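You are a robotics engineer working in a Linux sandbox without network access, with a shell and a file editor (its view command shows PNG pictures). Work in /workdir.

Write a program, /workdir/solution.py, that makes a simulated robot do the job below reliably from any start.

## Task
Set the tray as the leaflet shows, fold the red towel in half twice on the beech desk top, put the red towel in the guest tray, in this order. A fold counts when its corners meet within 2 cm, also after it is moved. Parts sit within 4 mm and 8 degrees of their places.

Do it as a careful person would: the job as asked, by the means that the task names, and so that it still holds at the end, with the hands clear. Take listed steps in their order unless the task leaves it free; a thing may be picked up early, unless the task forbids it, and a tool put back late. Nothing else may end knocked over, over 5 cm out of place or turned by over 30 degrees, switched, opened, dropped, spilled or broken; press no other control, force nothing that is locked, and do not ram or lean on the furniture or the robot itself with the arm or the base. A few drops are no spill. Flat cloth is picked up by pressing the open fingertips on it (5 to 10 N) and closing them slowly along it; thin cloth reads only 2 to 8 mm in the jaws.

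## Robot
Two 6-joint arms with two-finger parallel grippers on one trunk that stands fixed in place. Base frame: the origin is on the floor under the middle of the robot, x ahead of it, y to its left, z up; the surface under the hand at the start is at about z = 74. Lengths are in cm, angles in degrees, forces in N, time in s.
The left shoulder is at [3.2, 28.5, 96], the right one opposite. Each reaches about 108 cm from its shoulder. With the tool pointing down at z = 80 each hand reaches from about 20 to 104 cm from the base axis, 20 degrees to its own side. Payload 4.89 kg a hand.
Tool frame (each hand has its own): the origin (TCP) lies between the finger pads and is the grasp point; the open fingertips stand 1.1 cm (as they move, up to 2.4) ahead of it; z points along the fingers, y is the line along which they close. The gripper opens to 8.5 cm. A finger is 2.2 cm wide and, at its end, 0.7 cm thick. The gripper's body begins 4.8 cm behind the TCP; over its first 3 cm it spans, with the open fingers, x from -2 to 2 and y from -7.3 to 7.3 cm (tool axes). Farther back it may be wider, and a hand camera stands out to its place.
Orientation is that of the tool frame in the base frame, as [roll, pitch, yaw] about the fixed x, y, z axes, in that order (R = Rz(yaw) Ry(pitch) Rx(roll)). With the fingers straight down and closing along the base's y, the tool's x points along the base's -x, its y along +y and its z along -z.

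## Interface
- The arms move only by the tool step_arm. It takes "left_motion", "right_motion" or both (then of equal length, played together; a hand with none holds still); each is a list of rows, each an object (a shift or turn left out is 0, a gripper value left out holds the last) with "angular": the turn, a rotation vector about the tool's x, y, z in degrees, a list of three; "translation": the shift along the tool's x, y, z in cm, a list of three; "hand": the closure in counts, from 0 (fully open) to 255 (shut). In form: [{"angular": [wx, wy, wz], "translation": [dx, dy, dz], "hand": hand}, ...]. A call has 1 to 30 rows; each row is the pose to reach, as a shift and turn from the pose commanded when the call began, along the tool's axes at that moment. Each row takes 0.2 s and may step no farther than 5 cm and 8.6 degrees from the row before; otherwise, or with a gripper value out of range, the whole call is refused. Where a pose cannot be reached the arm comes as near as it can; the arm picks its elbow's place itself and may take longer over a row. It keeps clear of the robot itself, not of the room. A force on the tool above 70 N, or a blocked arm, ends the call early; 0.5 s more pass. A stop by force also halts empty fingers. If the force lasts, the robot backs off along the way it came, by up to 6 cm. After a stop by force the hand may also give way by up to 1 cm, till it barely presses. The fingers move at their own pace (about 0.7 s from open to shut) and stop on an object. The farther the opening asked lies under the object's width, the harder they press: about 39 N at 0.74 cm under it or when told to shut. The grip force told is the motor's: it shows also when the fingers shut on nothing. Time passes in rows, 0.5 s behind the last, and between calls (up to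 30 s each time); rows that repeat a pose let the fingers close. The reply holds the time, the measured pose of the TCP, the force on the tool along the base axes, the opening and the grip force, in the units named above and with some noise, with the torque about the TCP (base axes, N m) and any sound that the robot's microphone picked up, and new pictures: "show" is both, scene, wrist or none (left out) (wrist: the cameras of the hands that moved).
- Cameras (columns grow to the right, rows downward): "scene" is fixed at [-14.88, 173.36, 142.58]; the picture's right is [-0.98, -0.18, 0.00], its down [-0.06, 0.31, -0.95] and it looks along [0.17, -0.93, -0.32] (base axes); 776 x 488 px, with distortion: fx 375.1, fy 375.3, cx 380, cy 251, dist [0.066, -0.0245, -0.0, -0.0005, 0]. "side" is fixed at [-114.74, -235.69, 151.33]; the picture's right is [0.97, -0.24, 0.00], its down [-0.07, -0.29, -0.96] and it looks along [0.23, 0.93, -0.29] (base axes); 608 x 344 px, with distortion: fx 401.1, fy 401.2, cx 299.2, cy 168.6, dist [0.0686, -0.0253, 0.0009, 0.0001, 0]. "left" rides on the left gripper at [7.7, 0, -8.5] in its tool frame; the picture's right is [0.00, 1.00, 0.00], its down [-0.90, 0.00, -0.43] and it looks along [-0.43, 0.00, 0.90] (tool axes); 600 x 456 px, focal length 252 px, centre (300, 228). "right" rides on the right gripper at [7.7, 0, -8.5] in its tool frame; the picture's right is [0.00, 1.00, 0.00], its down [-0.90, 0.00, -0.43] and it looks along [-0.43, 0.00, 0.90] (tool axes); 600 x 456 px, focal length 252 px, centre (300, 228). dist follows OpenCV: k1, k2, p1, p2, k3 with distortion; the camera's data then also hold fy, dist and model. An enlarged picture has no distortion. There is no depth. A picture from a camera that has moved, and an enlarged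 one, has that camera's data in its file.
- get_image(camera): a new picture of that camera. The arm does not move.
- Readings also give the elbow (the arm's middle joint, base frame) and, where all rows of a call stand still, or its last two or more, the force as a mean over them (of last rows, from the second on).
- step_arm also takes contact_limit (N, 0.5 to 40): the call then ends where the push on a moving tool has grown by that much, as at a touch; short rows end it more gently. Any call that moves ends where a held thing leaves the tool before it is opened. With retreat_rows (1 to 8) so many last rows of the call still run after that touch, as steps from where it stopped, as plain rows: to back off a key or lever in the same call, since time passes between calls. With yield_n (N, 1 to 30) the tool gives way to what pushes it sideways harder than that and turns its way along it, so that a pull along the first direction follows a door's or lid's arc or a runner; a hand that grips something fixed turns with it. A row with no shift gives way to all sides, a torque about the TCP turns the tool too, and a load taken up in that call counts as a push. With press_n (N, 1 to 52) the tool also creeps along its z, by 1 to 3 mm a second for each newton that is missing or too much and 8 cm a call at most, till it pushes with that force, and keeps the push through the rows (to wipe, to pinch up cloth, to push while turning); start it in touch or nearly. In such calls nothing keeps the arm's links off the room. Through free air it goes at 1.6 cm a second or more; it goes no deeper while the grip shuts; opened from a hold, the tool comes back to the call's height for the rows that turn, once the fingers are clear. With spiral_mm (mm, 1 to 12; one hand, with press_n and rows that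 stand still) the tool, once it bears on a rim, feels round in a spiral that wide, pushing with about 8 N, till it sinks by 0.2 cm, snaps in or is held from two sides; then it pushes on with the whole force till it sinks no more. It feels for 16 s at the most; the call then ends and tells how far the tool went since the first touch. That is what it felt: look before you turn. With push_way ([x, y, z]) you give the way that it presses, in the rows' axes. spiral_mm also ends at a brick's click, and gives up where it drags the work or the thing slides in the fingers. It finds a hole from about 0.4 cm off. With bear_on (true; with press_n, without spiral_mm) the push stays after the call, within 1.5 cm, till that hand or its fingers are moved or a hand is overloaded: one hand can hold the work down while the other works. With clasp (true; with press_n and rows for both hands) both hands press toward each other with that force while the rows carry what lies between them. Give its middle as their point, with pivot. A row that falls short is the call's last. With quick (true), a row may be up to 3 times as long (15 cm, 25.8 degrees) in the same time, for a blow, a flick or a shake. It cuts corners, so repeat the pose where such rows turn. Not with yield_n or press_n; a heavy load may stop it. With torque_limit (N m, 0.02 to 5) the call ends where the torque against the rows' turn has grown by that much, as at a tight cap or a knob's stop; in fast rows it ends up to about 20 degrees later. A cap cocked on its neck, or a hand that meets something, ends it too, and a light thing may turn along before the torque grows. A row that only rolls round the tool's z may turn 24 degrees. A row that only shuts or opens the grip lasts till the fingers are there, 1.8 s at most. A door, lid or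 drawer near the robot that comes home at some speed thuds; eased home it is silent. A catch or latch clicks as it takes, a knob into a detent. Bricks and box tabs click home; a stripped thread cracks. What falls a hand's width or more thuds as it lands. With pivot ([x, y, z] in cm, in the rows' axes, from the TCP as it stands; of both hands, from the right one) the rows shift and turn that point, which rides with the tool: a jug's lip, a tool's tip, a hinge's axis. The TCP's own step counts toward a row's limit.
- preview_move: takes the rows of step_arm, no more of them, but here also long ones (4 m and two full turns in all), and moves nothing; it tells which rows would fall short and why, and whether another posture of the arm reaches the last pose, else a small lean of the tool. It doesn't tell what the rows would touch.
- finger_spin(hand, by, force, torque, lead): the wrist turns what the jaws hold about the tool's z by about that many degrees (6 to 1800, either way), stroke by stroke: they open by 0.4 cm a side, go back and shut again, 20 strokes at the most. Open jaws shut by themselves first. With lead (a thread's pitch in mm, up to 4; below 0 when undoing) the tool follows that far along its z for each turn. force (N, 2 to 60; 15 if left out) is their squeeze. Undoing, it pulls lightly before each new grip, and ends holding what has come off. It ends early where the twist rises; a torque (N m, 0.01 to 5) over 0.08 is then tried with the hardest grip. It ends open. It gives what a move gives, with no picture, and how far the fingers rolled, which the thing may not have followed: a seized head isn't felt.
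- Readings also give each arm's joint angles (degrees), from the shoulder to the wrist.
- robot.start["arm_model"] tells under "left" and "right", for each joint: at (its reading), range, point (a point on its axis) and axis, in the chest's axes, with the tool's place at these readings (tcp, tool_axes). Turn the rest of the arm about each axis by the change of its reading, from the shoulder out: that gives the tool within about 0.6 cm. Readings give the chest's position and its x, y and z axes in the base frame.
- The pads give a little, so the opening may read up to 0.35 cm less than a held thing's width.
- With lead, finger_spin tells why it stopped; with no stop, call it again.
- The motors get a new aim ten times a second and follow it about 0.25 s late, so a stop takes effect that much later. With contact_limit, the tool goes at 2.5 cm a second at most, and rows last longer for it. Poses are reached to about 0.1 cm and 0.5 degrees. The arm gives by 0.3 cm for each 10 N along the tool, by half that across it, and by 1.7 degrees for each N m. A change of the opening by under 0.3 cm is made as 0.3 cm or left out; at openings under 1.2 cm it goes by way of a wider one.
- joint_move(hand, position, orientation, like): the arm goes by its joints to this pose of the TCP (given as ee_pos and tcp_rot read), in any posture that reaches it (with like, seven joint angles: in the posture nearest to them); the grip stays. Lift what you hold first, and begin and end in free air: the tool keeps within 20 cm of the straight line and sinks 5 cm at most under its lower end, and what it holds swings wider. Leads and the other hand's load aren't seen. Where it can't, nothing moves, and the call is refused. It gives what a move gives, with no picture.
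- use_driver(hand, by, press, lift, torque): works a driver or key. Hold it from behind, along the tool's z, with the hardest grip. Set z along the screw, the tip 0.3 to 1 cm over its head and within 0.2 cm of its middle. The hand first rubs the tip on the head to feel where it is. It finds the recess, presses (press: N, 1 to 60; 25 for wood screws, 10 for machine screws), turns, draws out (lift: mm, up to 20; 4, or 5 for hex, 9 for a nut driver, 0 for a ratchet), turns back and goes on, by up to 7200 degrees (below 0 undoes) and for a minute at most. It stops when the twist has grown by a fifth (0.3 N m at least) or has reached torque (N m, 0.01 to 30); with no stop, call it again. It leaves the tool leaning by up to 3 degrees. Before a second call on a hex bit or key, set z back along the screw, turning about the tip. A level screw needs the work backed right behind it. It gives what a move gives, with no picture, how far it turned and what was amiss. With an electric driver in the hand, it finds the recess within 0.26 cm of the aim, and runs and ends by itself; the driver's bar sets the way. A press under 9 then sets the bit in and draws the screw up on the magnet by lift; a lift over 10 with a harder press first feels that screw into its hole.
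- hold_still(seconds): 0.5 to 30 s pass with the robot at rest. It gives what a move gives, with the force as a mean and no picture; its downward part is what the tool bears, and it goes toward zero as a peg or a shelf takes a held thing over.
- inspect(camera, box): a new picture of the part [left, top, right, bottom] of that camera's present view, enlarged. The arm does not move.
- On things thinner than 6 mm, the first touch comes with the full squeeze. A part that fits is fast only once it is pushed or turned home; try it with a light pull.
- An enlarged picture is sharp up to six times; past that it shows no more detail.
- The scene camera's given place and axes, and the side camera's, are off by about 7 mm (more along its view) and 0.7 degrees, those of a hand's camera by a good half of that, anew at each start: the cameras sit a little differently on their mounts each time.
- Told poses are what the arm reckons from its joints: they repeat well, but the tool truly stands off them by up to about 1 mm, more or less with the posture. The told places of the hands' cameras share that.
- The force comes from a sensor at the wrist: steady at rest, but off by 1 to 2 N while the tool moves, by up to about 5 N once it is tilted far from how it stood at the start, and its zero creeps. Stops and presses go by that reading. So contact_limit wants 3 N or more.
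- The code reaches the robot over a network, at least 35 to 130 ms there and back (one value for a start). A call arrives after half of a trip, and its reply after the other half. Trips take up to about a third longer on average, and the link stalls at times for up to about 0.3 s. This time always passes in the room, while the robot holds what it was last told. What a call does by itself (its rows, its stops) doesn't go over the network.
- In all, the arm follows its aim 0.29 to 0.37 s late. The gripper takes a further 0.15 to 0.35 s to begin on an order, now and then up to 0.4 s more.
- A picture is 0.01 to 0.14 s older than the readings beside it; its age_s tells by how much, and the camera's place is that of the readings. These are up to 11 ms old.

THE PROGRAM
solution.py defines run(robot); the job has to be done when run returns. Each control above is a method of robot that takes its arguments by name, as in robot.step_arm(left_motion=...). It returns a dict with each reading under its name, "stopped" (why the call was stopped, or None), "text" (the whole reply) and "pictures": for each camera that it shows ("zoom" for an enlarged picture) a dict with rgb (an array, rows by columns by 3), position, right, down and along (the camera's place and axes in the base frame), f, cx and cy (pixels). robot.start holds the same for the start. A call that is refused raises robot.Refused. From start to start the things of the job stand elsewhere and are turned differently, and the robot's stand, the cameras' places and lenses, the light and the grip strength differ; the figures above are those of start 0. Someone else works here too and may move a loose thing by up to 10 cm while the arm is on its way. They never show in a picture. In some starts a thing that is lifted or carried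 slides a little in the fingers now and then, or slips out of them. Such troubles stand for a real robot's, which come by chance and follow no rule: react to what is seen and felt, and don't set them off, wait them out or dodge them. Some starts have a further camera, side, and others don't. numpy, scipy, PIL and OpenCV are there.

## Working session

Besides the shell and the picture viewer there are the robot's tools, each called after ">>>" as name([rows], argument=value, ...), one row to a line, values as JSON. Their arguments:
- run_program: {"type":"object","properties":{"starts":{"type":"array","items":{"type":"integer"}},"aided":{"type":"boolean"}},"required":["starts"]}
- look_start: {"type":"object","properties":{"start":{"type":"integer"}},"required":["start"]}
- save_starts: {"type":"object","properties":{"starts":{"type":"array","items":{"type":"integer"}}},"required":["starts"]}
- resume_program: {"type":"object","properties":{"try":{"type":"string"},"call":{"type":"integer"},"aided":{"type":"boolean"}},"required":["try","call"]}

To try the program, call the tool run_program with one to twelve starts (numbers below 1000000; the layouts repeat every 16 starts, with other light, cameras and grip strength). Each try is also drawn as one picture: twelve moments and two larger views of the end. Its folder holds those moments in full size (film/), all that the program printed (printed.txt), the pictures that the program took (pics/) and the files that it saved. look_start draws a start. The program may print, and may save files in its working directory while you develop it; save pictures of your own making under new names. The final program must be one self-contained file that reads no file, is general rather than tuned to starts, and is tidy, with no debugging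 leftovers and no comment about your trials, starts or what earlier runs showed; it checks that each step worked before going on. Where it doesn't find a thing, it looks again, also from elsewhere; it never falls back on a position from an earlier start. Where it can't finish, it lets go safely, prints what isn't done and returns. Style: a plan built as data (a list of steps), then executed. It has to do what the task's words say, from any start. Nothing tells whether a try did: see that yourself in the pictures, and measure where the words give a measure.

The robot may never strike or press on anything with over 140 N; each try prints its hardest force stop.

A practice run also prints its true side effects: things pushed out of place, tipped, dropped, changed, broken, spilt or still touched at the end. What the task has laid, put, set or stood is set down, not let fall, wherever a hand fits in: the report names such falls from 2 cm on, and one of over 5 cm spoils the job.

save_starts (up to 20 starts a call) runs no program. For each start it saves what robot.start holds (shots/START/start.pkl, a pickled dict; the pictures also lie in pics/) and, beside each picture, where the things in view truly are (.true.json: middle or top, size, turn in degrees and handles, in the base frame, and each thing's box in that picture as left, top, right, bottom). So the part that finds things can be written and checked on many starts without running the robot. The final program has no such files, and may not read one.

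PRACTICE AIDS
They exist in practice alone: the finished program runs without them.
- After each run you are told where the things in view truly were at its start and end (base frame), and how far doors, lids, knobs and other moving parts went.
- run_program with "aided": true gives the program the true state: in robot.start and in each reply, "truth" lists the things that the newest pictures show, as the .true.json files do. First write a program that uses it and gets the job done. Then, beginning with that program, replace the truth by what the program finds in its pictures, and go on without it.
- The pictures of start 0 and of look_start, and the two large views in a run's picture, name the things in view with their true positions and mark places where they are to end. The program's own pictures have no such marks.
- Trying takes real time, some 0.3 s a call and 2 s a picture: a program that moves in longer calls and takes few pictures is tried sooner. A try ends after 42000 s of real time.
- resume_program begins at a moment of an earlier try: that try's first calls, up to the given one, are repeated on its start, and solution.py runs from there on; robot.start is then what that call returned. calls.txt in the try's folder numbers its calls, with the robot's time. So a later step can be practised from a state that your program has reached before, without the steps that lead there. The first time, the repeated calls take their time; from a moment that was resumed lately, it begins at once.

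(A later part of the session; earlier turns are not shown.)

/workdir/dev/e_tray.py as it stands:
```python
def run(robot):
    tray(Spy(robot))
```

```bash
cd /workdir && cat src/f_cloth.py src/g_towel.py
```

```text
# ---------------------------------------------------------------- seeing the towel

TOWEL_LONG, TOWEL_SHORT = 38.8, 27.3
GRID = plane(WORK_X, WORK_Y, 0.0)[..., :2]


def disc(radius):
    ticks = np.arange(-round(radius / CELL), round(radius / CELL) + 1) * CELL
    return np.hypot(*np.meshgrid(ticks, ticks)) <= radius + 0.05


def within(xy, radius):
    return np.linalg.norm(GRID - xy[:2], axis=-1) < radius


@dataclass
class Corner:
    """A point of the silhouette that juts out, the way into the cloth from it, and its angle."""

    tip: np.ndarray
    inward: np.ndarray
    angle: float


@dataclass
class Box:
    """The rectangle that the silhouette fills best."""

    centre: np.ndarray
    axes: np.ndarray  # the directions of its long and its short side
    size: np.ndarray
    misfit: float     # how far the silhouette's farthest part stands out of it


class Cloth:
    """The towel's silhouette and check pattern on the work area, as one view shows them."""

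    def __init__(self, bench, view, height=0.3):
        grid = plane(WORK_X, WORK_Y, bench.desk + height)
        pixels, rings = view.project(grid), np.mean([bench.places[ring][:2] for ring in RINGS], axis=0)
        crockery = (GRID[..., 0] > rings[0] - 4.5) & (GRID[..., 1] < rings[1] + 11.0)
        self.view, self.seen = view, view.sees(grid)
        red = ndimage.binary_opening(self.seen & ~crockery & (sample(view.colour("towel"), pixels) > 0.5), disc(0.4))
        bright = sample(view.tone[..., 0], pixels)
        pale = (sample(view.colour("pale"), pixels) > 0.5) & (bright > np.sum(bright[red]) / max(red.sum(), 1) - 0.5)
        cloth = red | pale & self.seen & ndimage.binary_dilation(red, disc(1.0))
        patches, _ = ndimage.label(ndimage.binary_fill_holes(ndimage.binary_closing(cloth, disc(0.75))))
        self.mask = patches == 1 + np.argmax(np.bincount(patches.ravel(), minlength=2)[1:])
        self.points = GRID[self.mask]
        self.share = len(self.points) * CELL ** 2 / (TOWEL_LONG * TOWEL_SHORT)
        self.pattern = sample(view.chroma()[..., 0], pixels)

    def is_whole(self):
        return self.share > 0.08 and self.seen[ndimage.binary_dilation(self.mask, iterations=2)].all()

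    def corner_at(self, tip, radius=5.0):
        near = self.mask & within(tip, radius)
        return Corner(tip, unit(GRID[near].mean(axis=0) - tip), 360.0 * near.sum() / disc(radius).sum())

    def corners(self, radius=3.5):
        kernel = disc(radius).astype(np.float32)
        cover = cv2.filter2D(self.mask.astype(np.float32), -1, kernel / kernel.sum())
        cover[~self.mask] = 1.0
        tips = (cover == ndimage.minimum_filter(cover, size=int(6.0 / CELL))) & (cover < 0.42)
        return [self.corner_at(tip) for tip in GRID[tips]]

    def weave(self, xy, radius):
        """The direction of the uppermost stripes around a point, up to a quarter turn, and how evenly they run (0 to 1)."""
        slope = ndimage.sobel(self.pattern, 0) + 1j * ndimage.sobel(self.pattern, 1)
        slope = slope[ndimage.binary_erosion(self.mask, iterations=2) & within(xy, radius)]
        power = np.abs(slope) ** 2 + 1e-6
        mean = np.sum(slope ** 4 / power) / (power.sum() + 1e-6)
        return np.angle(mean, deg=True) / 4, abs(mean)

    def span(self, along, aside, low, high):
        """Where the cloth begins and ends along a direction, over a band of places across it."""
        position, offset = self.points @ along, self.points @ aside
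        lines = [position[np.abs(offset - middle) < 0.3] for middle in np.arange(low, high, 0.5)]
        ends = [(line.min(), line.max()) for line in lines if len(line)]
        if not ends:
            raise Trouble("the towel is out of shape")
        return np.median(ends, axis=0)

    def box(self):
        angle, _ = self.weave(self.points.mean(axis=0), 25.0)
        axes = np.array(sorted((heading(angle), heading(angle + 90.0)), key=lambda axis: -np.std(self.points @ axis)))
        spans = np.array([self.span(along, aside, *np.percentile(self.points @ aside, (10, 90)))
                          for along, aside in (axes, axes[::-1])])
        centre, size = spans.mean(axis=1) @ axes, spans[:, 1] - spans[:, 0]
        return Box(centre, axes, size, float(np.max(np.abs((self.points - centre) @ axes.T) - size / 2)))

    def top_edge(self, ends):
        """The corners of the upper layer's long edge, where the towel lies creased between these two points."""
        middle, inward = np.mean(ends, axis=0), across(unit(ends[1] - ends[0]))
        inward *= np.sign((self.points.mean(axis=0) - middle) @ inward)
        upper, choices = self.weave(middle + 4.5 * inward, 4.5)[0], []
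        for apex, other in itertools.permutations(self.corners(), 2):
            if (apex.tip - middle) @ inward > max(6.0, (other.tip - middle) @ inward):
                weave, _ = self.weave(apex.tip + 3.5 * apex.inward, 3.5)
                errors = (wrap(weave - upper, 90.0) / 6.0, wrap(bearing(other.tip - apex.tip) - weave, 90.0) / 8.0,
                          (gap(apex.tip, other.tip) - TOWEL_LONG + 1.5) / 3.5, max(other.angle - 70.0, 0.0) / 20.0)
                note('      pair', apex.tip, other.tip, np.round(errors, 1)) if abs(errors[2]) < 2.5 else 0
                choices.append((np.linalg.norm(errors), apex, other))
        error, *edge = min(choices, key=lambda choice: choice[0], default=(np.inf,))
        if error > 3.8:
            raise Trouble("no free edge of the towel is to be seen")
        return edge


# ---------------------------------------------------------------- handling the towel

PINCH_FORCE = 7.0
CORNER_DEPTH = 3.0
TRAY_OUTSIDE = np.array([24.0, 21.0])
COMPARTMENT = np.array([24.4, 19.8])


def work_centre(bench):
    """The middle of the free desk top beside the tray."""
    return np.array([bench.front + 17.0, max(bench.places[BIG_RING][1] + 40.0, 2.0)])


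def fingertips(bench, hand):
    pose = bench.arms.pose(hand)
    return (pose[:3] + tip_length(0.0) * axes_of(pose)[:, 2])[:2]


def hand_at(bench, hand, xy, height, yaw, lean=(0.0, 0.0)):
    return bench.arms.reaching(hand, xy, bench.desk + height, yaw, lean=lean)


def see_towel(bench, hand, xy, height=0.3):
    """Look down on the towel with one hand, the other out of the way; if need be from other places."""
    other, = set(HANDS) - {hand}
    for spot_xy in (xy, None, (75.0, 32.0 * SIDE[hand]), None, (72.0, 0.0), None):
        if spot_xy is None and cloth.share > 0.02:
            spot_xy = cloth.points.mean(axis=0)
        if spot_xy is not None:
            above = bench.within_reach(hand, pose_at(spot_xy, bench.desk + 38.0))
            bench.go_both({hand: [bench.raised(hand, 14.0), above], other: [bench.raised(other, 14.0), bench.parked(other)]},
                          opening=OPEN, show="wrist")
            cloth = Cloth(bench, bench.shown(hand), height)
            snapshot(bench, hand, cloth)
            if cloth.is_whole():
                return cloth
    raise Trouble("the towel is not to be seen")


def check_pinch(bench, hands):
    for hand in hands:
        if bench.arms.opening(hand) < 0.08:
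            raise Trouble(f"the towel is not in the {hand} hand")


def pinch(bench, cloth, grips, opening):
    """Press the open fingertips on the cloth and gather it into a ridge.  Grips are {hand: (place, yaw)}."""
    arms, hands = bench.arms, list(grips)
    bench.go_both({hand: [arms.reaching(hand, xy, bench.desk + height, yaw, opening) for height in (12.0, 1.3)]
                   for hand, (xy, yaw) in grips.items()}, opening=opening, show="wrist")
    for hand, (xy, _) in grips.items():
        close = Cloth(bench, bench.shown(hand))
        shown = close.seen & cloth.seen & within(xy, 10.0)
        note('   pinch at', hand, np.round(xy, 1), 'changed %.2f' % np.mean((close.mask != cloth.mask)[shown]))
    arms.rest(hands, 5, press_n=PINCH_FORCE)
    arms.grip(hands, *np.linspace(opening, 1.3, int(opening))[1:], 0.0, press_n=PINCH_FORCE)
    bench.go_both({hand: [shifted(arms.pose(hand), z=3.0)] for hand in hands}, step=2.0, show="wrist")
    note('   pinched', [arms.opening(hand) for hand in hands])
    check_pinch(bench, hands)


def corner_grip(corner, yaw_near=0.0):
    """The grip across a corner, with the yaw nearest to the one given."""
    return corner.tip + CORNER_DEPTH * corner.inward, yaw_near + wrap(bearing(corner.inward) - yaw_near, 180.0)


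def carry(bench, paths, step=2.5):
    bench.go_both(paths, step=step, show="wrist")
    check_pinch(bench, paths)


def carry_taut(bench, width, yaws, *way):
    """Carry the towel between both hands through these places (x, height), side by side over the work area."""
    middle = work_centre(bench)[1]
    carry(bench, {hand: [hand_at(bench, hand, (x, middle + SIDE[hand] * width / 2), height, yaws[hand]) for x, height in way]
                  for hand in HANDS})


def hands_apart(bench):
    return gap(*(fingertips(bench, hand) for hand in HANDS))


def stretch(bench, most):
    """Draw the hands apart till the cloth between them pulls, and return a width that just keeps it straight."""
    more = (most - hands_apart(bench)) / 2
    bench.arms.move({hand: [shifted(bench.arms.pose(hand), (0.0, SIDE[hand] * more))] for hand in HANDS},
                    step=0.5, contact_limit=3.0, show="wrist")
    check_pinch(bench, HANDS)
    note('   stretched to', hands_apart(bench))
    return hands_apart(bench) - 0.7


def let_go(bench, hands, opening=4.5):
    bench.arms.grip(hands, opening / 2, opening)
    bench.go_both({hand: [bench.within_reach(hand, shifted(bench.arms.pose(hand), z=9.0))] for hand in hands}, step=3.0)


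def pick_corner(bench, hand, cloth):
    """The most pointed corner that has room for the hand and lies within its reach."""
    free = bare_wood([cloth.view], bench.desk) | ~cloth.seen | ndimage.binary_dilation(cloth.mask, disc(1.5))
    things = GRID[~ndimage.binary_closing(free, disc(1.0), border_value=1) & (GRID[..., 0] > bench.front + 3.0)]
    middle = cloth.points.mean(axis=0)

    def cost(corner):
        xy, yaw = corner_grip(corner)
        room = np.linalg.norm(things - xy, axis=1).min(initial=10.0)
        reach = bench.arms.spare_reach(hand, tip_pose(xy, bench.desk, 0.0, yaw))
        evenness = cloth.weave(xy, 5.0)[1]
        return corner.angle - 3.0 * gap(corner.tip, middle) - 80.0 * evenness - 12.0 * room - 15.0 * min(reach, 2.0)

    note('      corners', [(c.tip.tolist(), round(c.angle), round(cloth.weave(corner_grip(c)[0], 5.0)[1], 2), round(cost(c))) for c in cloth.corners()])
    farthest = cloth.points[np.argmax(np.linalg.norm(cloth.points - middle, axis=1))]
    return min(cloth.corners() or [cloth.corner_at(farthest)], key=cost)


def trail(bench, cloth):
    """Lift the towel by a corner with the left hand and draw it out lengthwise on the desk."""
    (x, y), corner = work_centre(bench), pick_corner(bench, "left", cloth)
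    xy, yaw = corner_grip(corner)
    pinch(bench, cloth, {"left": (xy, yaw)}, 2 * CORNER_DEPTH)
    turned = -90.0 if heading(yaw) @ corner.inward > 0 else 90.0
    way = (((x - 2.0, y + 6.0), 45.0), ((x - 2.0, y - 24.0), 45.0), ((x - 1.0, y - 14.0), 39.0), ((x, y + 26.0), 2.5))
    carry(bench, {"left": [hand_at(bench, "left", cloth.points.mean(axis=0), 26.0, yaw)]
                          + [hand_at(bench, "left", place, height, turned) for place, height in way]}, step=3.3)


def lay_diagonal(bench):
    """Take the far end of the trailed towel too, and lay it down creased along its diagonal.  Returns the crease's ends."""
    x, y = work_centre(bench)
    cloth = Cloth(bench, bench.view_from("right", (x, y - 8.0), 36.0))
    snapshot(bench, "right", cloth)
    if cloth.share < 0.08:
        raise Trouble("the towel is not to be seen")
    tail = cloth.points[np.argmax(np.linalg.norm(cloth.points - fingertips(bench, "left"), axis=1))]
    note('   tail', tail, 'length', gap(tail, fingertips(bench, "left")))
    if gap(tail, fingertips(bench, "left")) < 24.0:
        raise Trouble("the towel is still bunched up")
    pinch(bench, cloth, {"right": corner_grip(cloth.corner_at(tail, 6.0), 90.0)}, 2 * CORNER_DEPTH)
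    yaws, front = {"left": bench.arms.pose("left")[3], "right": 90.0}, bench.front
    carry_taut(bench, hands_apart(bench) - 1.0, yaws, (x, 12.0), (front + 28.0, 25.0))
    carry_taut(bench, stretch(bench, 44.0), yaws, (front + 30.0, 23.0), (front + 24.0, 18.0), (front + 5.0, 1.2))
    ends = np.array([fingertips(bench, hand) for hand in HANDS])
    let_go(bench, HANDS)
    return ends


def lay_flat(bench, ends):
    """Lift the upper layer's long edge till the towel hangs open, and draw it over the desk's edge onto the top."""
    cloth, front = see_towel(bench, "left", work_centre(bench)), bench.front
    left, right = sorted(cloth.top_edge(ends), key=lambda corner: -corner.tip[1])
    yaws = {"left": 45.0, "right": -45.0}
    pinch(bench, cloth, {"left": corner_grip(left, 35.0), "right": corner_grip(right, -35.0)}, 2 * CORNER_DEPTH)
    carry_taut(bench, min(hands_apart(bench), 30.0), yaws, (front + 12.0, 14.0), (front + 8.0, 28.0))
    carry_taut(bench, stretch(bench, 38.0), yaws, (front - 2.5, 27.5), (front - 2.5, 22.0), (front + 12.0, 10.0), (front + 27.5, 0.8))
    release_flat(bench)


def lies_flat(cloth):
    box = cloth.box()
    note('   flat? share %.2f' % cloth.share, box.centre.round(1), box.size.round(1), round(bearing(box.axes[0]), 1), round(box.misfit, 1))
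    return cloth.share > 0.8 and abs(box.size[0] - TOWEL_LONG) < 2.0 and abs(box.axes[0][1]) > 0.95


def spread_towel(bench):
    cloth = see_towel(bench, "left", (75.0, 24.0))
    trail(bench, cloth)
    lay_flat(bench, lay_diagonal(bench))


def fold_lengthwise(bench):
    """Lift the flat towel by the middles of its short edges, so that it hangs in two halves, and lay it down so."""
    cloth, front = see_towel(bench, "left", work_centre(bench), 0.15), bench.front
    if not lies_flat(cloth):
        raise Trouble("the towel does not lie flat")
    box, grips = cloth.box(), {}
    along, away = (axis * np.sign(axis[index]) for axis, index in zip(box.axes, (1, 0)))
    for hand in HANDS:
        outward = SIDE[hand] * along
        end = box.centre @ outward + box.size[0] / 2
        middle = cloth.span(away, outward, end - 4.0, end - 1.0)[0] + TOWEL_SHORT / 2 + 0.1
        end = cloth.span(outward, away, middle - 2.0, middle + 2.0)[1]
        grips[hand] = middle * away + (end - 1.7) * outward, bearing(-outward)
    pinch(bench, cloth, grips, 5.0)
    yaws = {"left": -90.0, "right": 90.0}
    carry_taut(bench, hands_apart(bench) - 0.5, yaws, (box.centre[0], 15.0))
    carry_taut(bench, stretch(bench, TOWEL_LONG), yaws, (front - 2.5, 14.5), (front - 2.5, 8.5), (front + 8.0, 4.0), (front + 18.0, 0.6))
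    let_go(bench, HANDS, 4.0)


def check_folded(cloth, size, slack):
    box = cloth.box()
    note('   folded? share %.3f' % cloth.share, box.centre.round(1), box.size.round(1), round(bearing(box.axes[0]), 1), round(box.misfit, 1))
    if np.any(np.abs(box.size - size) > slack) or box.misfit > 2.5:
        raise Trouble("the towel's edges do not meet")
    return box


def comb_in(bench, y, hang, end, height):
    """Let the towel hang from the right hand just before the desk, and draw it over the edge to the place given."""
    start, front = fingertips(bench, "right"), bench.front
    yaw = bench.arms.pose("right")[3]
    carry(bench, {"right": [hand_at(bench, "right", start, hang + 4.0, yaw), hand_at(bench, "right", (front + 7.0, y), hang + 4.0, 90.0)]})
    way = ((front - 3.0, hang + 3.0), (front - 3.0, hang - 3.5), (front + 10.0, 7.0))
    carry(bench, {"right": [hand_at(bench, "right", (x, y), z, 90.0) for x, z in way]
                           + [hand_at(bench, "right", (end, y), height, 90.0, LEAN)]})
    let_go(bench, ["right"], 3.0)


def fold_across(bench):
    """Lift the strip by its middle, both layers, so that its ends hang together, and lay it down so."""
    cloth = see_towel(bench, "right", work_centre(bench), 0.4)
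    box = check_folded(cloth, (TOWEL_LONG, TOWEL_SHORT / 2), (2.0, 1.5))
    pinch(bench, cloth, {"right": (box.centre, wrap(bearing(box.axes[1]), 180.0))}, WIDE)
    comb_in(bench, work_centre(bench)[1] - 8.0, 17.5, bench.front + 23.0, 1.0)


def find_tray(bench, view):
    """The middle of the tray's towel compartment."""
    guess = np.mean([bench.places[ring][:2] for ring in RINGS], axis=0) - (18.1, 0.0)
    grid = plane(WORK_X, WORK_Y, bench.desk + 1.8)
    dark = np.where(view.sees(grid), 1.0 - sample(view.colour("wood"), view.project(grid)), 0.5).astype(np.float32)
    x, y = np.meshgrid(np.arange(-60, 61) * CELL, np.arange(-60, 61) * CELL, indexing="ij")
    outside = np.maximum(-x - 12.85, np.abs(y) - 10.5)
    kernel = np.where((np.abs(outside) < 1.3) & (x < 10.0), -np.sign(outside), 0.0)
    score = cv2.filter2D(dark, -1, (kernel / np.sum(kernel > 0)).astype(np.float32)) * within(guess, 12.0)
    centre = GRID[np.unravel_index(np.argmax(score), score.shape)]
    note('   tray', centre, 'guess', guess.round(1), 'score %.2f' % score.max())
    if score.max() < 0.5:
        raise Trouble("the tray is not to be seen")
    for shape in RINGS + PARTS:
        bench.places[shape] = bench.places[shape] + np.append(centre - guess, 0.0)
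    return centre


def stow_towel(bench):
    """Take the folded towel by its crease and draw it over the rim into the tray."""
    folded = np.array([TOWEL_LONG, TOWEL_SHORT]) / 2
    cloth = see_towel(bench, "right", work_centre(bench) - (0.0, 16.0), 0.8)
    box, tray = check_folded(cloth, folded, 3.0), find_tray(bench, cloth.view)
    ahead = box.axes[0] * np.sign(box.axes[0][0])
    pinch(bench, cloth, {"right": (box.centre + (box.size[0] / 2 - 2.7) * ahead, bearing(ahead) + 90.0)}, 7.0)
    comb_in(bench, tray[1], 17.0, tray[0] + 5.0, 1.6)
    cloth = see_towel(bench, "right", tray, 1.3)
    box, tray = check_folded(cloth, folded, 3.0), find_tray(bench, cloth.view)
    if np.any(np.abs(cloth.points - tray).max(axis=0) > COMPARTMENT / 2 + 0.5):
        raise Trouble("the towel does not lie within the tray")
```

```bash
cd /workdir && cat src/d_bench.py src/e_tray.py
```

```text
# ---------------------------------------------------------------- the work place

class Bench:
    """The robot at the desk, with all that it has found out about the place."""

    def __init__(self, robot):
        self.robot = robot
        self.arms = Arms(robot)
        self.cameras = {hand: Camera() for hand in HANDS}
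        self.desk = DESK_GUESS
        self.places = {}
        self.seated = []
        self.wood = None
        self.front = None

    def shown(self, hand):
        """The picture that came with the last move."""
        return View(self.arms.reply["pictures"][hand], self.cameras[hand], self.arms.opening(hand))

    def look(self, hand):
        picture = self.robot.get_image(camera=hand)["pictures"][hand]
        return View(picture, self.cameras[hand], self.arms.opening(hand))

    def go(self, hand, *poses, **options):
        if self.arms.move({hand: list(poses)}, **options):
            raise Trouble(f"the {hand} hand was stopped: {self.arms.halt}")

    def go_both(self, paths, **options):
        if self.arms.move(paths, **options):
            raise Trouble(f"the hands were stopped: {self.arms.halt}")

    def raised(self, hand, height):
        pose = self.arms.pose(hand)
        pose[2] = max(pose[2], self.desk + height)
        return self.within_reach(hand, pose)

    def within_reach(self, hand, pose, spare=1.5):
        """The pose, drawn in toward the shoulder as far as the arm needs."""
        inward = unit(self.arms.links[hand]["shoulder"][:2] - pose[:2])
        while self.arms.spare_reach(hand, pose) < spare:
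            pose = shifted(pose, 0.5 * inward)
        return pose

    def view_from(self, hand, xy, height, yaw=0.0):
        pose = self.within_reach(hand, pose_at(xy, self.desk + height, yaw))
        self.go(hand, self.raised(hand, min(height, 16.0)), pose, opening=OPEN, show="wrist")
        return self.shown(hand)

    def overview(self):
        """Both hands look down on the whole desk."""
        paths = {hand: [self.raised(hand, 16.0), pose_at((77.0, 23.0 * SIDE[hand]), self.desk + 42.0)] for hand in HANDS}
        self.go_both(paths, opening=OPEN, show="wrist")
        views = [self.shown(hand) for hand in HANDS]
        for view in views:
            view.learn_tint(self.desk)
        self.wood = bare_wood(views, self.desk)
        return views

    def parked(self, hand):
        return pose_at((62.0, 42.0 * SIDE[hand]), self.desk + 28.0)

    def clearance(self):
        """For each cell of the work area, how far it is to the end of the bare desk top."""
        return ndimage.distance_transform_edt(np.pad(self.wood, 1))[1:-1, 1:-1] * CELL


def bare_wood(views, desk):
    """The cells of the work area where some view shows bare desk top."""
    grid = plane(WORK_X, WORK_Y, desk)
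    wood = np.zeros(grid.shape[:2], bool)
    for view in views:
        wood |= view.sees(grid) & (sample(view.colour("wood"), view.project(grid)) > 0.5)
    return ndimage.binary_opening(wood, iterations=3)


def front_edge(views, desk):
    """The x at which the desk top begins."""
    wood = bare_wood(views, desk)[:, np.abs(WORK_Y) < 20.0]
    return float(np.median(WORK_X[np.argmax(wood, axis=0)])) + 2 * CELL


def find_things(views, desk):
    found = {}
    for shapes, foot in (((CUP, LID), desk), ((STRAINER, POT), desk), (RINGS, desk + TRAY_FLOOR)):
        found.update(spot_all(shapes, views, foot, taken=[place for place, _ in found.values()]))
    return {shape: place for shape, (place, score) in found.items() if score > 0.3}


def feel_desk(bench):
    """Touch a bare spot of the desk with the open fingertips."""
    arms, grid = bench.arms, plane(WORK_X, WORK_Y, 0.0)
    room = np.minimum(bench.clearance(), 8.0)
    for place in bench.places.values():
        room = np.minimum(room, np.linalg.norm(grid[..., :2] - place[:2], axis=-1) - 3.0)
    room -= 0.1 * np.linalg.norm(grid[..., :2] - (70.0, -12.0), axis=-1)
    xy = grid[np.unravel_index(np.argmax(room), room.shape)][:2]
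    bench.go("right", *(tip_pose(xy, bench.desk + height, OPEN) for height in (10.0, 2.0)))
    if arms.move({"right": [tip_pose(xy, bench.desk - 2.0, OPEN)]}, step=0.25, contact_limit=4.0):
        arms.rest(["right"])
        give = 0.03 * max(arms.reply["right_force"][2], 0.0)
        bench.desk = arms.measured("right")[2] - tip_length(OPEN) + 0.3 * give
    bench.go("right", bench.raised("right", 14.0))


def survey(bench):
    """Find the parts and the rings from several sides, and calibrate the hand cameras on them."""
    views = bench.overview()
    for xy in ((70.0, -38.0), (80.0, -8.0), (62.0, -20.0), None):
        bench.places = find_things(views, bench.desk)
        missing = [shape.name for shape in PARTS + RINGS if shape not in bench.places]
        if not missing:
            break
        if xy is None:
            raise Trouble("not found: " + ", ".join(missing))
        views.append(bench.view_from("right", xy, 34.0))
    feel_desk(bench)
    parts, rings = (np.mean([bench.places[shape][:2] for shape in group], axis=0) for group in (PARTS, RINGS))
    views += [bench.view_from("right", parts, height, yaw) for height, yaw in ((19.0, 70.0), (21.0, -70.0))]
    ring_view = bench.view_from("right", rings + (-4.0, 2.0), 16.0, -10.0)
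    bench.go("right", bench.parked("right"))
    views += [bench.view_from("left", parts + (-3.0, 7.0), height, yaw) for height, yaw in ((19.0, -90.0), (21.0, 40.0))]
    bench.go("left", bench.parked("left"))
    bench.places.update(find_things(views, bench.desk))
    for ring, (place, score) in spot_all(RINGS, [ring_view], bench.desk + TRAY_FLOOR).items():
        if score > 0.3:
            bench.places[ring] = place
    calibrate(views + [ring_view], bench.places)
    bench.front = front_edge(views[:2], bench.desk)


# ---------------------------------------------------------------- setting the tray

@dataclass(frozen=True)
class Seat:
    """One step of the leaflet: a part, what it goes into, and how high it then stands in that."""

    part: Round
    base: Round
    rise: float
    yaw: float = 0.0


@dataclass
class Hold:
    """How a part sits in the right hand: its foot in the tool frame, and the pitch that stands it upright."""

    foot: np.ndarray
    pitch: float

    def pose(self, xy, z, yaw):
        pose = pose_at(xy, z, yaw, self.pitch * heading(yaw))
        pose[:3] -= axes_of(pose) @ self.foot
        return pose

    def state(self, pose):
        return np.append(pose[:3] + axes_of(pose) @ self.foot, pose[4:] - self.pitch * heading(pose[3]))


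OVER_PARTS = CUP.height + 1.6
BESIDE_SEAT = np.array([-1.5, 7.5, 0.0])


def grasp_pose(part, foot, yaw, pitch):
    return tip_pose(foot, foot[2] + part.tips, part.width, yaw, pitch * heading(yaw))


def choose_grasp(bench, seat):
    """A yaw that keeps the fingers clear of the other parts, and the least pitch that reaches both ends."""
    part, foot = seat.part, bench.places[seat.part]
    target = bench.places[seat.base] + seat.rise * UP

    def room(yaw):
        jaws, least = across(heading(yaw)), 2.0
        for other in PARTS:
            offset, top = bench.places[other][:2] - foot[:2], bench.places[other][2] + other.height - foot[2]
            for half_span, half_width, low in ((part.width / 2 + 2.5, 1.2, part.tips - 0.5), (6.3, 2.0, part.tips + 3.0)):
                if other is not part and top > low:
                    nearest = jaws * np.clip(offset @ jaws, -half_span, half_span)
                    least = min(least, gap(offset, nearest) - half_width - other.face[1])
        return least - 0.004 * abs(yaw - seat.yaw)

    for pitch in (0.0, 5.0, 10.0, 15.0, 20.0, 25.0):
        def reaches(place, yaw, lift):
            return bench.arms.spare_reach("right", shifted(grasp_pose(part, place, yaw, pitch), z=lift)) > 1.5

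        yaws = [yaw for yaw in np.arange(-90.0, 91.0, 10.0) if reaches(foot, yaw, OVER_PARTS - part.tips)]
        roomy = yaws and room(max(yaws, key=room)) > 0.3 - pitch / 25
        if roomy and reaches(target, seat.yaw, 7.0) and reaches(target + BESIDE_SEAT, 0.0, 7.0):
            return max(yaws, key=room), pitch
    raise Trouble(f"the {part.name} or its place is out of reach")


def sight(bench, shape, view, within):
    """The shape's foot as a close view shows it, at most so far from where it was; None if it is not there."""
    was = bench.places[shape]
    others = [place for other, place in bench.places.items() if other.colour == shape.colour and gap(place, was) > 4.0]
    guess, score = spot(shape, [view], was[2], near=was, within=within, taken=others)
    fits = [measure(shape, view, upright(foot), 0.7) for foot in ([was, guess] if score > 0.2 else [was])]
    state, share = max(fits, key=lambda fit: fit[1])
    note('   sight', shape.name, state[:3].round(2), 'was', was.round(2), 'share %.2f score %.2f' % (share, score))
    return state[:3] if share > 0.38 else None


def find_again(bench, part):
    """Look over the desk and the tray, from more than one side, for a part that is not where it was."""
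    others = [bench.places[other] for other in PARTS if other is not part and other.colour == part.colour]
    views = []
    for xy, yaw in (((78.0, -25.0), 0.0), ((74.0, -4.0), 20.0), ((70.0, -45.0), -20.0)):
        views.append(bench.view_from("right", xy, 32.0, yaw))
        foot, score = spot(part, views, bench.desk, taken=others)
        share = max(measure(part, view, upright(foot), 0.8)[1] for view in views)
        note('   find_again', part.name, foot.round(2), 'share %.2f score %.2f' % (share, score))
        if score > 0.3 and share > 0.45:
            bench.places[part] = foot
            return
    raise Trouble(f"the {part.name} is not to be found")


def check_hold(bench, part):
    if abs(bench.arms.opening("right") - part.width) > 0.6:
        raise Trouble(f"the {part.name} is not in the jaws")


def pick(bench, seat):
    """Take the part, and return how it is held."""
    arms, part = bench.arms, seat.part
    for _ in range(4):
        aim, (yaw, pitch) = bench.places[part], choose_grasp(bench, seat)
        above = shifted(grasp_pose(part, aim, yaw, pitch), z=OVER_PARTS - part.tips)
        transit = shifted(above, z=max(0.0, min(arms.pose("right")[2], bench.desk + 16.0) - above[2]))
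        bench.go("right", bench.within_reach("right", transit), above, opening=OPEN, show="wrist")
        foot = sight(bench, part, bench.shown("right"), 11.0)
        if foot is None:
            raise Trouble(f"the {part.name} is not where it was")
        bench.places[part] = foot
        if gap(foot, aim) < 1.0:
            break
    above = shifted(above, foot - aim)
    bench.go("right", above, opening=min(part.width + 3.0, OPEN))
    if arms.move({"right": [grasp_pose(part, foot, yaw, pitch)]}, contact_limit=6.0, show="wrist"):
        raise Trouble(f"the fingers met something on the way down to the {part.name}")
    state, share = measure(part, bench.shown("right"), upright(foot), 0.6)
    note('   between', (state[:3] - foot).round(2), 'share %.2f' % share)
    if share < 0.25:
        raise Trouble(f"the {part.name} is not between the fingers")
    if gap(state, foot) > 0.25:
        foot = bench.places[part] = state[:3]
        bench.go("right", grasp_pose(part, foot, yaw, pitch))
    arms.grip(["right"], part.width + 0.5, part.width - 0.8)
    check_hold(bench, part)
    pose = arms.measured("right")
    return Hold(axes_of(pose).T @ (foot - pose[:3]) * [1.0, 0.0, 1.0], pitch)


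def carry_height(bench, part, start, end):
    """The lowest height of the part's foot that clears the tray's rim and all parts near the way."""
    height, way = bench.desk + 3.2, end[:2] - start[:2]
    for other in PARTS:
        place = bench.places[other]
        nearest = start[:2] + way * np.clip((place[:2] - start[:2]) @ way / max(way @ way, 1e-6), 0.0, 1.0)
        distance = gap(place, nearest)
        if other is not part and distance < 10.5:
            height = max(height, place[2] + other.height + 1.3 - (0.0 if distance < 7.0 else part.tips))
    return height


def has_slid(bench, part, hold):
    """See in the newest picture whether the part has slid or swung in the fingers; if so, update the hold."""
    check_hold(bench, part)
    pose, view = bench.arms.measured("right"), bench.shown("right")
    ahead, expected = heading(pose[3]), hold.state(pose)
    ways = np.array([[*ahead, 0.0, 0.0, 0.0], [0.0, 0.0, 1.0, 0.0, 0.0], [*(0.26 * part.tips * ahead), 0.0, *(15.0 * ahead)]])
    state, share = measure(part, view, expected, 0.2)
    loose, loose_share = measure(part, view, expected, 1.2, ways)
    note('   held', part.name, (state - expected).round(2), '%.2f' % share, (loose - expected).round(2), '%.2f' % loose_share)
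    if loose_share > 1.3 * share + 0.05:
        state, share = loose, loose_share
    if share < 0.25 or np.linalg.norm((state - expected) * [1.0, 1.0, 0.6, 0.06, 0.06]) < 0.25:
        return False
    hold.foot = axes_of(pose).T @ (state[:3] - pose[:3]) * [1.0, 0.0, 1.0]
    hold.pitch = float((pose[4:] - state[3:]) @ ahead)
    return True


def sight_base(bench, seat, hold, height):
    """Hold the part beside its seat and see where that is.  The tray's other things move with it."""
    for lift in (0.0, 6.0, 12.0):
        was = bench.places[seat.base]
        pose = bench.within_reach("right", hold.pose(was + BESIDE_SEAT, height + lift, 0.0), 0.5)
        bench.go("right", pose, step=3.0, show="wrist")
        has_slid(bench, seat.part, hold)
        foot = sight(bench, seat.base, bench.shown("right"), 2.0 + lift)
        if foot is not None:
            for shape in RINGS + tuple(bench.seated):
                bench.places[shape] = bench.places[shape] + (foot - was)
            return
    raise Trouble(f"the {seat.base.name} is not where it was")


def place(bench, seat, hold):
    """Carry the held part over and let it down into its seat."""
    arms, part, start = bench.arms, seat.part, bench.places[seat.part]
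    rim = bench.places[seat.base][2] + seat.base.height
    height = carry_height(bench, part, start, bench.places[seat.base] + BESIDE_SEAT)
    bench.go("right", shifted(arms.pose("right"), z=height - start[2]), step=3.0)
    height = max(height, rim + 1.5)
    for attempt in range(3):
        sight_base(bench, seat, hold, height)
        target = bench.places[seat.base] + seat.rise * UP
        bench.go("right", *(hold.pose(target, z, seat.yaw) for z in (height, rim + 0.9)), step=2.5, show="wrist")
        if has_slid(bench, part, hold):
            bench.go("right", hold.pose(target, rim + 0.9, seat.yaw), step=2.5)
        seated = hold.pose(target, target[2], seat.yaw)
        if not (target[2] + 1.0 < rim and arms.move({"right": [shifted(seated, z=0.8)]}, contact_limit=4.0)):
            arms.move({"right": [shifted(seated, z=-0.8)]}, step=0.25, contact_limit=3.5)
        check_hold(bench, part)
        note('   seat error', (arms.pose("right") - seated).round(2))
        if arms.pose("right")[2] < seated[2] + 0.3:
            break
        if attempt == 2:
            arms.rest(["right"], press_n=6.0, spiral_mm=4.0)
        else:
            bench.go("right", hold.pose(target, height, seat.yaw), step=2.5)
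    bench.places[part] = hold.state(arms.pose("right"))[:3]
    release(bench, part)


def release(bench, part):
    bench.arms.grip(["right"], part.width + 0.4, part.width + 1.8)
    bench.go("right", shifted(bench.arms.pose("right"), z=part.height - part.tips + 2.5), step=2.5, show="wrist")


def put_back(bench, part, hold, foot):
    """Stand a held part on the desk again where it came from."""
    yaw, high = bench.arms.pose("right")[3], bench.desk + 12.0
    bench.go("right", bench.raised("right", 12.0 + hold.foot[2]), *(hold.pose(foot, z, yaw) for z in (high, foot[2] + 2.0)), step=3.0)
    bench.arms.move({"right": [hold.pose(foot, foot[2] - 1.0, yaw)]}, step=0.25, contact_limit=4.0)
    bench.places[part] = foot
    release(bench, part)


def is_seated(bench, seat, view):
    target = upright(bench.places[seat.base] + seat.rise * UP)
    state, share = measure(seat.part, view, target, 0.5)
    loose, loose_share = measure(seat.part, view, state, 0.2, np.diag([1.0, 1.0, 1.0, 10.0, 10.0])[2:])
    note('   seated?', seat.part.name, (state - target).round(2), '%.2f' % share, (loose - target).round(2), '%.2f' % loose_share)
    if share > 0.3:
        bench.places[seat.part] = state[:3]
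    return share > 0.4 and gap(state, target) < 0.35 and np.linalg.norm(loose[3:]) < 6.0


def set_part(bench, seat):
    """Seat one part, and see that it sits."""
    part = seat.part
    for _ in range(5):
        hold = None
        try:
            hold = pick(bench, seat)
            source = bench.places[part]
            place(bench, seat, hold)
            if is_seated(bench, seat, bench.shown("right")):
                bench.seated.append(part)
                return
        except Trouble as trouble:
            print("once more:", trouble)
            if hold and abs(bench.arms.opening("right") - part.width) < 0.6:
                put_back(bench, part, hold, source)
            else:
                bench.go("right", bench.raised("right", 17.0), opening=OPEN)
                find_again(bench, part)
    raise Trouble(f"the {part.name} could not be seated")
```

```bash
cd /workdir && cat build.py dev/e_all.py dev/common.py dev/debug.py dev/util.py dev/mock.py dev/rep.sh dev/sheet.py; ls runs; nproc; free -g
```

```text
"""usage: build.py [experiment file]: joins src/*.py (plus dev/debug.py and the experiment) into solution.py"""
import sys,glob
code=''.join(open(f).read() for f in sorted(glob.glob('/workdir/src/*.py')))
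open('/workdir/dev/lib.py','w').write(code)
if len(sys.argv)>1:
    code+='\n\n'+open('/workdir/dev/debug.py').read()+'\n\n'+open('/workdir/dev/common.py').read()+'\n\n'+open(sys.argv[1]).read()
compile(code,'solution.py','exec')
open('/workdir/solution.py','w').write(code)
SEATS = (Seat(CUP, BIG_RING, 0.0), Seat(STRAINER, CUP, 3.2), Seat(LID, STRAINER, 4.3), Seat(POT, SMALL_RING, 0.0, -45.0))
START=int(os.getcwd().split('start')[-1]); WIDE=(7.5,8.3)[START//2%2]; LEAN=(0,0) if START%3 else (-20,0)
def snapshot(bench,hand,cloth):
    if cloth.share<0.02: return
    v=cloth.view; px=v.project(np.column_stack([cloth.points,np.full(len(cloth.points),bench.desk)])); lo,hi=px.min(0)-20,px.max(0)+20
    c=(lo+hi)/2; h=max((hi-lo)[0]/2,(hi-lo)[1]/2*600/456); h=np.array([h,h*456/600]); c=np.clip(c,h,v.size-h)
    try: bench.robot.inspect(camera=hand,box=[int(x) for x in (*(c-h),*(c+h))])
    except Exception as e: note('zoom',e)
    if 'red towel' in Spy.me.truth:
        C=corners(); d=np.linalg.norm(C[:,None]-C[None],axis=-1); note('   TRUTH',C.tolist(),'pairs %.1f %.1f all %.2f'%(d[0,1],d[2,3],d.max()))
def release_flat(bench):
    if START%2:
        bench.arms.rest(HANDS,4,press_n=4.0); bench.arms.grip(HANDS,1.5,3.0,4.5,6.0,press_n=4.0)
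        bench.go_both({h:[bench.within_reach(h,shifted(bench.arms.pose(h),z=9.0))] for h in HANDS},step=3.0)
    else: let_go(bench,HANDS)
def run(robot):
    robot=Spy(robot); bench=Bench(robot); survey(bench); dump(bench); note('front',bench.front,'WIDE',WIDE,'LEAN',LEAN)
    for seat in SEATS: set_part(bench,seat)
    dump(bench); note('TRAY DONE')
    bench.go('right',bench.raised('right',17))
    try:
        for f in (spread_towel,fold_lengthwise,fold_across,stow_towel):
            note('STEP',f.__name__); f(bench)
    except Trouble as t: note('FAILED',t); print('FAILED',t)
def dump(bench):
    pickle.dump(dict(desk=bench.desk,places={s.name:p for s,p in bench.places.items()},cams={h:(c.mount,c.tint) for h,c in bench.cameras.items()},wood=bench.wood,front=bench.front),open('state.pkl','wb'))
def resume(robot,d):
    bench=Bench.__new__(Bench); st=pickle.load(open(d+'/state.pkl','rb'))
    if 'arm_model' not in robot.start:
        s0=pickle.load(open('/workdir/shots/0/start.pkl','rb')); robot.start=dict(s0,**robot.start)
    bench.__init__(robot); bench.desk=st['desk']; bench.wood=st['wood']
    bench.front=st.get('front',57.3)
    for h,(m,t) in st['cams'].items(): bench.cameras[h].mount=m; bench.cameras[h].tint=t
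    bench.places={s:st['places'][s.name] for s in PARTS+RINGS}; bench.seated=list(PARTS); dump(bench)
    return bench
def corners(): return np.array(Spy.me.truth['red towel']['own_corners'])
import time, pickle, os
def truth(r):
    t=r.get('truth') or []
    if isinstance(t,dict): t=t.get('things',t)
    return {(x['name']+('_top' if 'top' in x else '')):x for x in t}
class Spy:
    """Logs every call to log.txt and keeps every reply that has pictures."""
    def __init__(s,robot):
        s.robot=robot; s.start=robot.start; s.Refused=robot.Refused; s.n=0; s.t0=time.time(); s.f=open('log.txt','a'); s.truth=truth(robot.start)
        Spy.me=s
    def note(s,*a):
        print(*a,file=s.f,flush=True)
    def __getattr__(s,name):
        def call(**k):
            r=getattr(s.robot,name)(**k); s.n+=1
            line='#%d %.0fs %s'%(s.n,time.time()-s.t0,name)
            if 't' in r: line+=' t=%.1f'%r['t']
            for h in HANDS:
                if h+'_motion' in k and h+'_ee_pos' in r:
                    line+=' | %s%d %s %s F%s o%.2f'%(h[0],len(k[h+'_motion']),r[h+'_ee_pos'],r[h+'_tcp_rot'],r[h+'_force'],r[h+'_opening'])
            line+=' '+' '.join('%s=%s'%(a,b) for a,b in k.items() if 'motion' not in a)
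            if r.get('stopped'): line+=' STOP '+r['stopped'][:70]
            extra=[l for l in r['text'].split('\n') if not l.startswith(('t:','left_','right_','chest','left joints','right joints','stopped')) and ' times; ' not in l and l.strip()]
            if extra: line+=' TEXT '+' / '.join(extra)[:300]
            s.note(line)
            if r.get('pictures'):
                pickle.dump(r,open('reply_%03d.pkl'%s.n,'wb'))
                T=truth(r); s.truth.update(T)
                t=T.get('red towel')
                if t and (t['own_corners']!=getattr(s,'was',None)):
                    s.was=t['own_corners']; s.note('      towel',t['own_corners'],t['lies_open'],t['top_z'])
            return r
        return call
def note(*a): Spy.me.note(*a)
import sys; sys.path[:0]=['/workdir/dev','/workdir']
from lib import *
import glob,pickle,time,os,re
from mont import mont
np.set_printoptions(precision=2,suppress=True,linewidth=200)
def truth(r): return {(x['name']+('_top' if 'top' in x else '')):x for x in (r.get('truth') or [])}
def state(d):
    st=pickle.load(open(d+'/state.pkl','rb')); cams={}
    for h,(m,t) in st['cams'].items():
        cams[h]=Camera(); cams[h].mount=m; cams[h].tint=t
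    return st,cams
def reply(d,n): return pickle.load(open(d+'/reply_%03d.pkl'%n,'rb'))
def view(d,n,h='right',cams=None,key=None):
    r=reply(d,n); cams=cams or state(d)[1]; p=r['pictures'][key or h]
    v=View(p,cams[h],r.get(h+'_opening',8.5)); v.bgr=p['rgb'][:,:,::-1].copy(); v.reply=r; return v
def dots(im,px,col=(0,255,0),k=1,r=1):
    for p in np.reshape(px,(-1,2)): cv2.circle(im,tuple(((p+.5)*k).astype(int).tolist()),r,col,-1)
def lastn(d,key):
    return [int(f[-7:-4]) for f in sorted(glob.glob(d+'/reply_*.pkl')) if key in pickle.load(open(f,'rb'))['pictures']]
def rect(v,x0=55,x1=98,y0=-22,y1=32,k=16,z=74.2,tr=None):
    g=plane(np.arange(x1,x0,-1/k),np.arange(y1,y0,-1/k),z); im=sample(v.bgr,v.project(g))
    for x in range(60,x1,5): cv2.putText(im,str(x),(0,int((x1-x)*k)+4),0,0.35,(255,255,255),1)
    for y in range(-50,y1,5): cv2.putText(im,'|%d'%y,(int((y1-y)*k)-1,im.shape[0]-3),0,0.35,(255,255,255),1)
    t=truth(v.reply).get('red towel')
    if t:
        for i,c in enumerate(t['own_corners']):
            p=(int((y1-c[1])*k),int((x1-c[0])*k)); cv2.circle(im,p,3,(0,255,0),-1); cv2.putText(im,str(i+1),(p[0]+4,p[1]-4-8*(i%2)),0,0.4,(0,255,0),1)
    return im
import lib
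lib.note=print; lib.snapshot=lambda *a:0
class B:
    def __init__(s,d):
        st,s.cameras=state(d); s.desk=st['desk']; s.wood=st['wood']; s.front=float(np.median(WORK_X[np.argmax(s.wood[:, np.abs(WORK_Y) < 20.0], axis=0)])); s.places={x:st['places'][x.name] for x in PARTS+RINGS}
def mark(im,p,x1=98,y1=32,k=16,col=(255,255,0),d=None):
    q=lambda p:(int((y1-p[1])*k),int((x1-p[0])*k)); cv2.circle(im,q(p),4,col,1)
    if d is not None: cv2.line(im,q(p),q(p[:2]+3*d),col,1)
"""kinematic mock: flat synthetic pictures, checks rows and reach"""
import sys,os,pickle,numpy as np,cv2
from scipy.spatial.transform import Rotation as R
FRONT=float(sys.argv[1]); TY=float(sys.argv[2])
os.makedirs('/tmp/m_start%s'%sys.argv[3],exist_ok=True); os.chdir('/tmp/m_start%s'%sys.argv[3]); open('log.txt','w')
sys.path.insert(0,'/workdir'); import solution as S
K=8; xs=np.arange(30,130,1/K); ys=np.arange(-90,90,1/K); X,Y=np.meshgrid(xs,ys,indexing='ij')
def draw(polys):
    im=np.zeros(X.shape+(3,),np.uint8); im[:]=(190,140,85); im[X<FRONT]=(90,88,85); im[(abs(X-FRONT-22.3)<18.5)&(abs(Y-TY)<10.5)]=(45,45,45)
    for P,ang in polys:
        m=np.zeros(X.shape,np.uint8); cv2.fillPoly(m,[np.int32([((p[1]+90)*K,(p[0]-30)*K) for p in P])],1)
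        c,s=np.cos(np.radians(ang)),np.sin(np.radians(ang)); w=((X*c+Y*s)%4.4<1)|((Y*c-X*s)%4.4<1)
        im[(m>0)&~w]=(150,40,32); im[(m>0)&w]=(175,125,105)
    return im
def box(c,a,b): return [(c[0]+i*a/2,c[1]+j*b/2) for i,j in((1,1),(1,-1),(-1,-1),(-1,1))]
F=FRONT; Yc=max(TY+35.5,2)
STAGES=[[([(F+32,36),(F+14,42),(F+8,18),(F+18,14)],20)],
 [([(F+17,Yc+27),(F+8,Yc+2),(F+16,Yc-16),(F+26,Yc+4)],30)],
 [([(F+5,Yc+23.7),(F+5,Yc-23.7),(F+27.3,Yc-8)],-35+90),([(F+5,Yc+23.7),(F+5,Yc-23.7),(F+27.3,Yc+8)],55-0)],
 [(box((F+16,Yc),27.3,38.8),0)],[(box((F+13,Yc),13.6,38.8),0)],[(box((F+17,Yc-8),19.4,13.6),0)],[(box((F+16.7,TY),19.4,13.6),0)]]
STAGES[2][0]=(STAGES[2][0][0],35)
IM=[draw(s) for s in STAGES]
class Robot:
    Refused=ValueError
    def __init__(s):
        s.start=pickle.load(open('/workdir/shots/0/start.pkl','rb')); s.t=0; s.stage=0
        s.p={h:np.array(s.start[h+'_ee_pos'],float) for h in S.HANDS}; s.R={h:R.from_euler('xyz',s.start[h+'_tcp_rot'],degrees=True).as_matrix() for h in S.HANDS}; s.o=dict.fromkeys(S.HANDS,8.5); s.worst={}
    def pic(s,h):
        A=s.R[h]; eye=s.p[h]+A@[7.7,0,-8.5]; ax=[A@np.array(v) for v in([0,1,0],[-.903,0,-.43],[-.43,0,.903])]
        u,v=np.meshgrid((np.arange(600)-299.5)/252,(np.arange(456)-227.5)/252); d=u[...,None]*ax[0]+v[...,None]*ax[1]+ax[2]
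        P=eye+d*((74-eye[2])/np.minimum(d[...,2:],-.01))
        return dict(rgb=cv2.remap(IM[s.stage],np.float32((P[...,1]+90)*K),np.float32((P[...,0]-30)*K),1,borderMode=cv2.BORDER_REPLICATE),position=eye,right=ax[0],down=ax[1],along=ax[2],f=252,cx=300,cy=228)
    def reply(s,hs=()):
        r=dict(t=round(s.t,1),stopped=None,text='',pictures={h:s.pic(h) for h in hs})
        for h in S.HANDS: r.update({h+'_ee_pos':s.p[h].round(2).tolist(),h+'_tcp_rot':R.from_matrix(s.R[h]).as_euler('xyz',degrees=True).round(1).tolist(),h+'_force':[0,0,0],h+'_opening':max(s.o[h],.3),h+'_grasp_force':0})
        return r
    def inspect(s,**k): return s.reply()
    def get_image(s,camera): return s.reply([camera])
    def step_arm(s,show=None,**k):
        hs=[h for h in S.HANDS if h+'_motion' in k]; adv=False
        for h in hs:
            rows=k[h+'_motion']; assert 1<=len(rows)<=30; p0,R0=s.p[h],s.R[h]; was=s.o[h]
            for r in rows:
                p=p0+R0@r['translation']; A=R0@R.from_rotvec(r['angular'],degrees=True).as_matrix()
                assert np.linalg.norm(p-s.p[h])<5 and np.degrees(R.from_matrix(s.R[h].T@A).magnitude())<8.6,(p-s.p[h])
                s.p[h],s.R[h]=p,A
                if 'hand' in r: s.o[h]=8.5*(1-r['hand']/255)
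                lean=S.unit(A[:2,2])*np.degrees(np.arccos(min(1,-A[2,2]))); yaw=S.bearing((S.swing(lean).T@A@S.TOOL_DOWN)[:,0])
                sp=s.arms.spare_reach(h,S.pose_at(p,p[2],yaw,lean))
                if sp<0.4 or abs(yaw)>140: print('  !!',h,p.round(1),round(yaw),lean.round(),round(sp,1),'stage',s.stage)
            if 'press_n' in k: s.p[h][2]=74+S.tip_length(s.o[h])
            adv|=was<.5 and s.o[h]>2
        if adv or (s.stage==0 and hs==['right'] and s.o['left']<.5): s.stage+=1
        s.t+=.2*len(rows)+.7
        return s.reply(hs if show else ())
rob=Robot(); spy=S.Spy(rob); b=S.Bench(spy); rob.arms=b.arms; b.overview(); b.front=FRONT
b.places={x:np.array([FRONT+34.8,TY+(-4.5 if x not in(S.POT,S.SMALL_RING) else 4.9),74.5]) for x in S.PARTS+S.RINGS}
for f in eval(sys.argv[4],vars(S)): S.note('STEP',f.__name__); f(b)
print('ok',rob.t)
for d in /workdir/runs/$1_start*; do echo "== $d"; sed -n '/TRAY DONE/,$p' $d/log.txt | grep -vE "^#|      towel|      corners|      pair" | sed 's/^ *//' | cut -c1-${2:-170} | tr '\n' '|' | sed 's/|STEP/\nSTEP/g'; echo; grep STOP $d/log.txt | grep -v contact_limit | cut -c1-250; done
"""sheet.py RUN k cols [first last]: rectified zooms with truth corners, one row per start"""
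from util import *
rows=[]; k=float(sys.argv[2]); a,b=(int(x) for x in sys.argv[3:5]) if len(sys.argv)>3 else (0,99)
for d in sorted(glob.glob(f'/workdir/runs/{sys.argv[1]}_start*'),key=lambda d:int(d.split('start')[-1])):
    log=open(d+'/log.txt').read(); row=[]; F=state(d)[0].get('front',57.3); last=None
    for n,h in re.findall(r'^#(\d+) .*inspect.* camera=(\w+)',log,re.M):
        v=view(d,int(n),h,key='zoom'); t=truth(v.reply).get('red towel')
        if t and t['own_corners']==last: continue
        last=t and t['own_corners']; c=v.eye+v.axes[:,2]*0; ray=v.axes@np.append((v.size/2-v.centre)/v.focal,1); c=v.eye+ray*(74-v.eye[2])/ray[2]
        im=rect(v,int(F-3),int(F+35),int(c[1]-26),int(c[1]+26),k=k); row.append((im,d.split('start')[-1]+' #'+n))
    rows.append(row[a:b])
n=max(map(len,rows)); blank=(np.zeros((5,5,3),np.uint8),''); cells=[(r+[blank]*n)[i] for r in rows for i in range(n)]
mont([c[0] for c in cells],'/workdir/view/a.png',n,1.0,[c[1] for c in cells])
002_start0
003_start0
004_start0
005_start1
005_start14
005_start15
005_start2
005_start3
005_start5
005_start6
005_start9
006_start0
006_start14
006_start15
006_start2
006_start5
006_start6
007_start17
007_start19
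007_start20
007_start23
007_start24
007_start26
008_start16
008_start18
008_start21
008_start22
008_start27
008_start29
009_start18
010_start18
011_start18
012_start18
013_start33
013_start37
013_start38
013_start42
013_start46
013_start47
2
               total        used        free      shared  buff/cache   available
Mem:               3           0           3           0           0           3
Swap:              0           0           0
```

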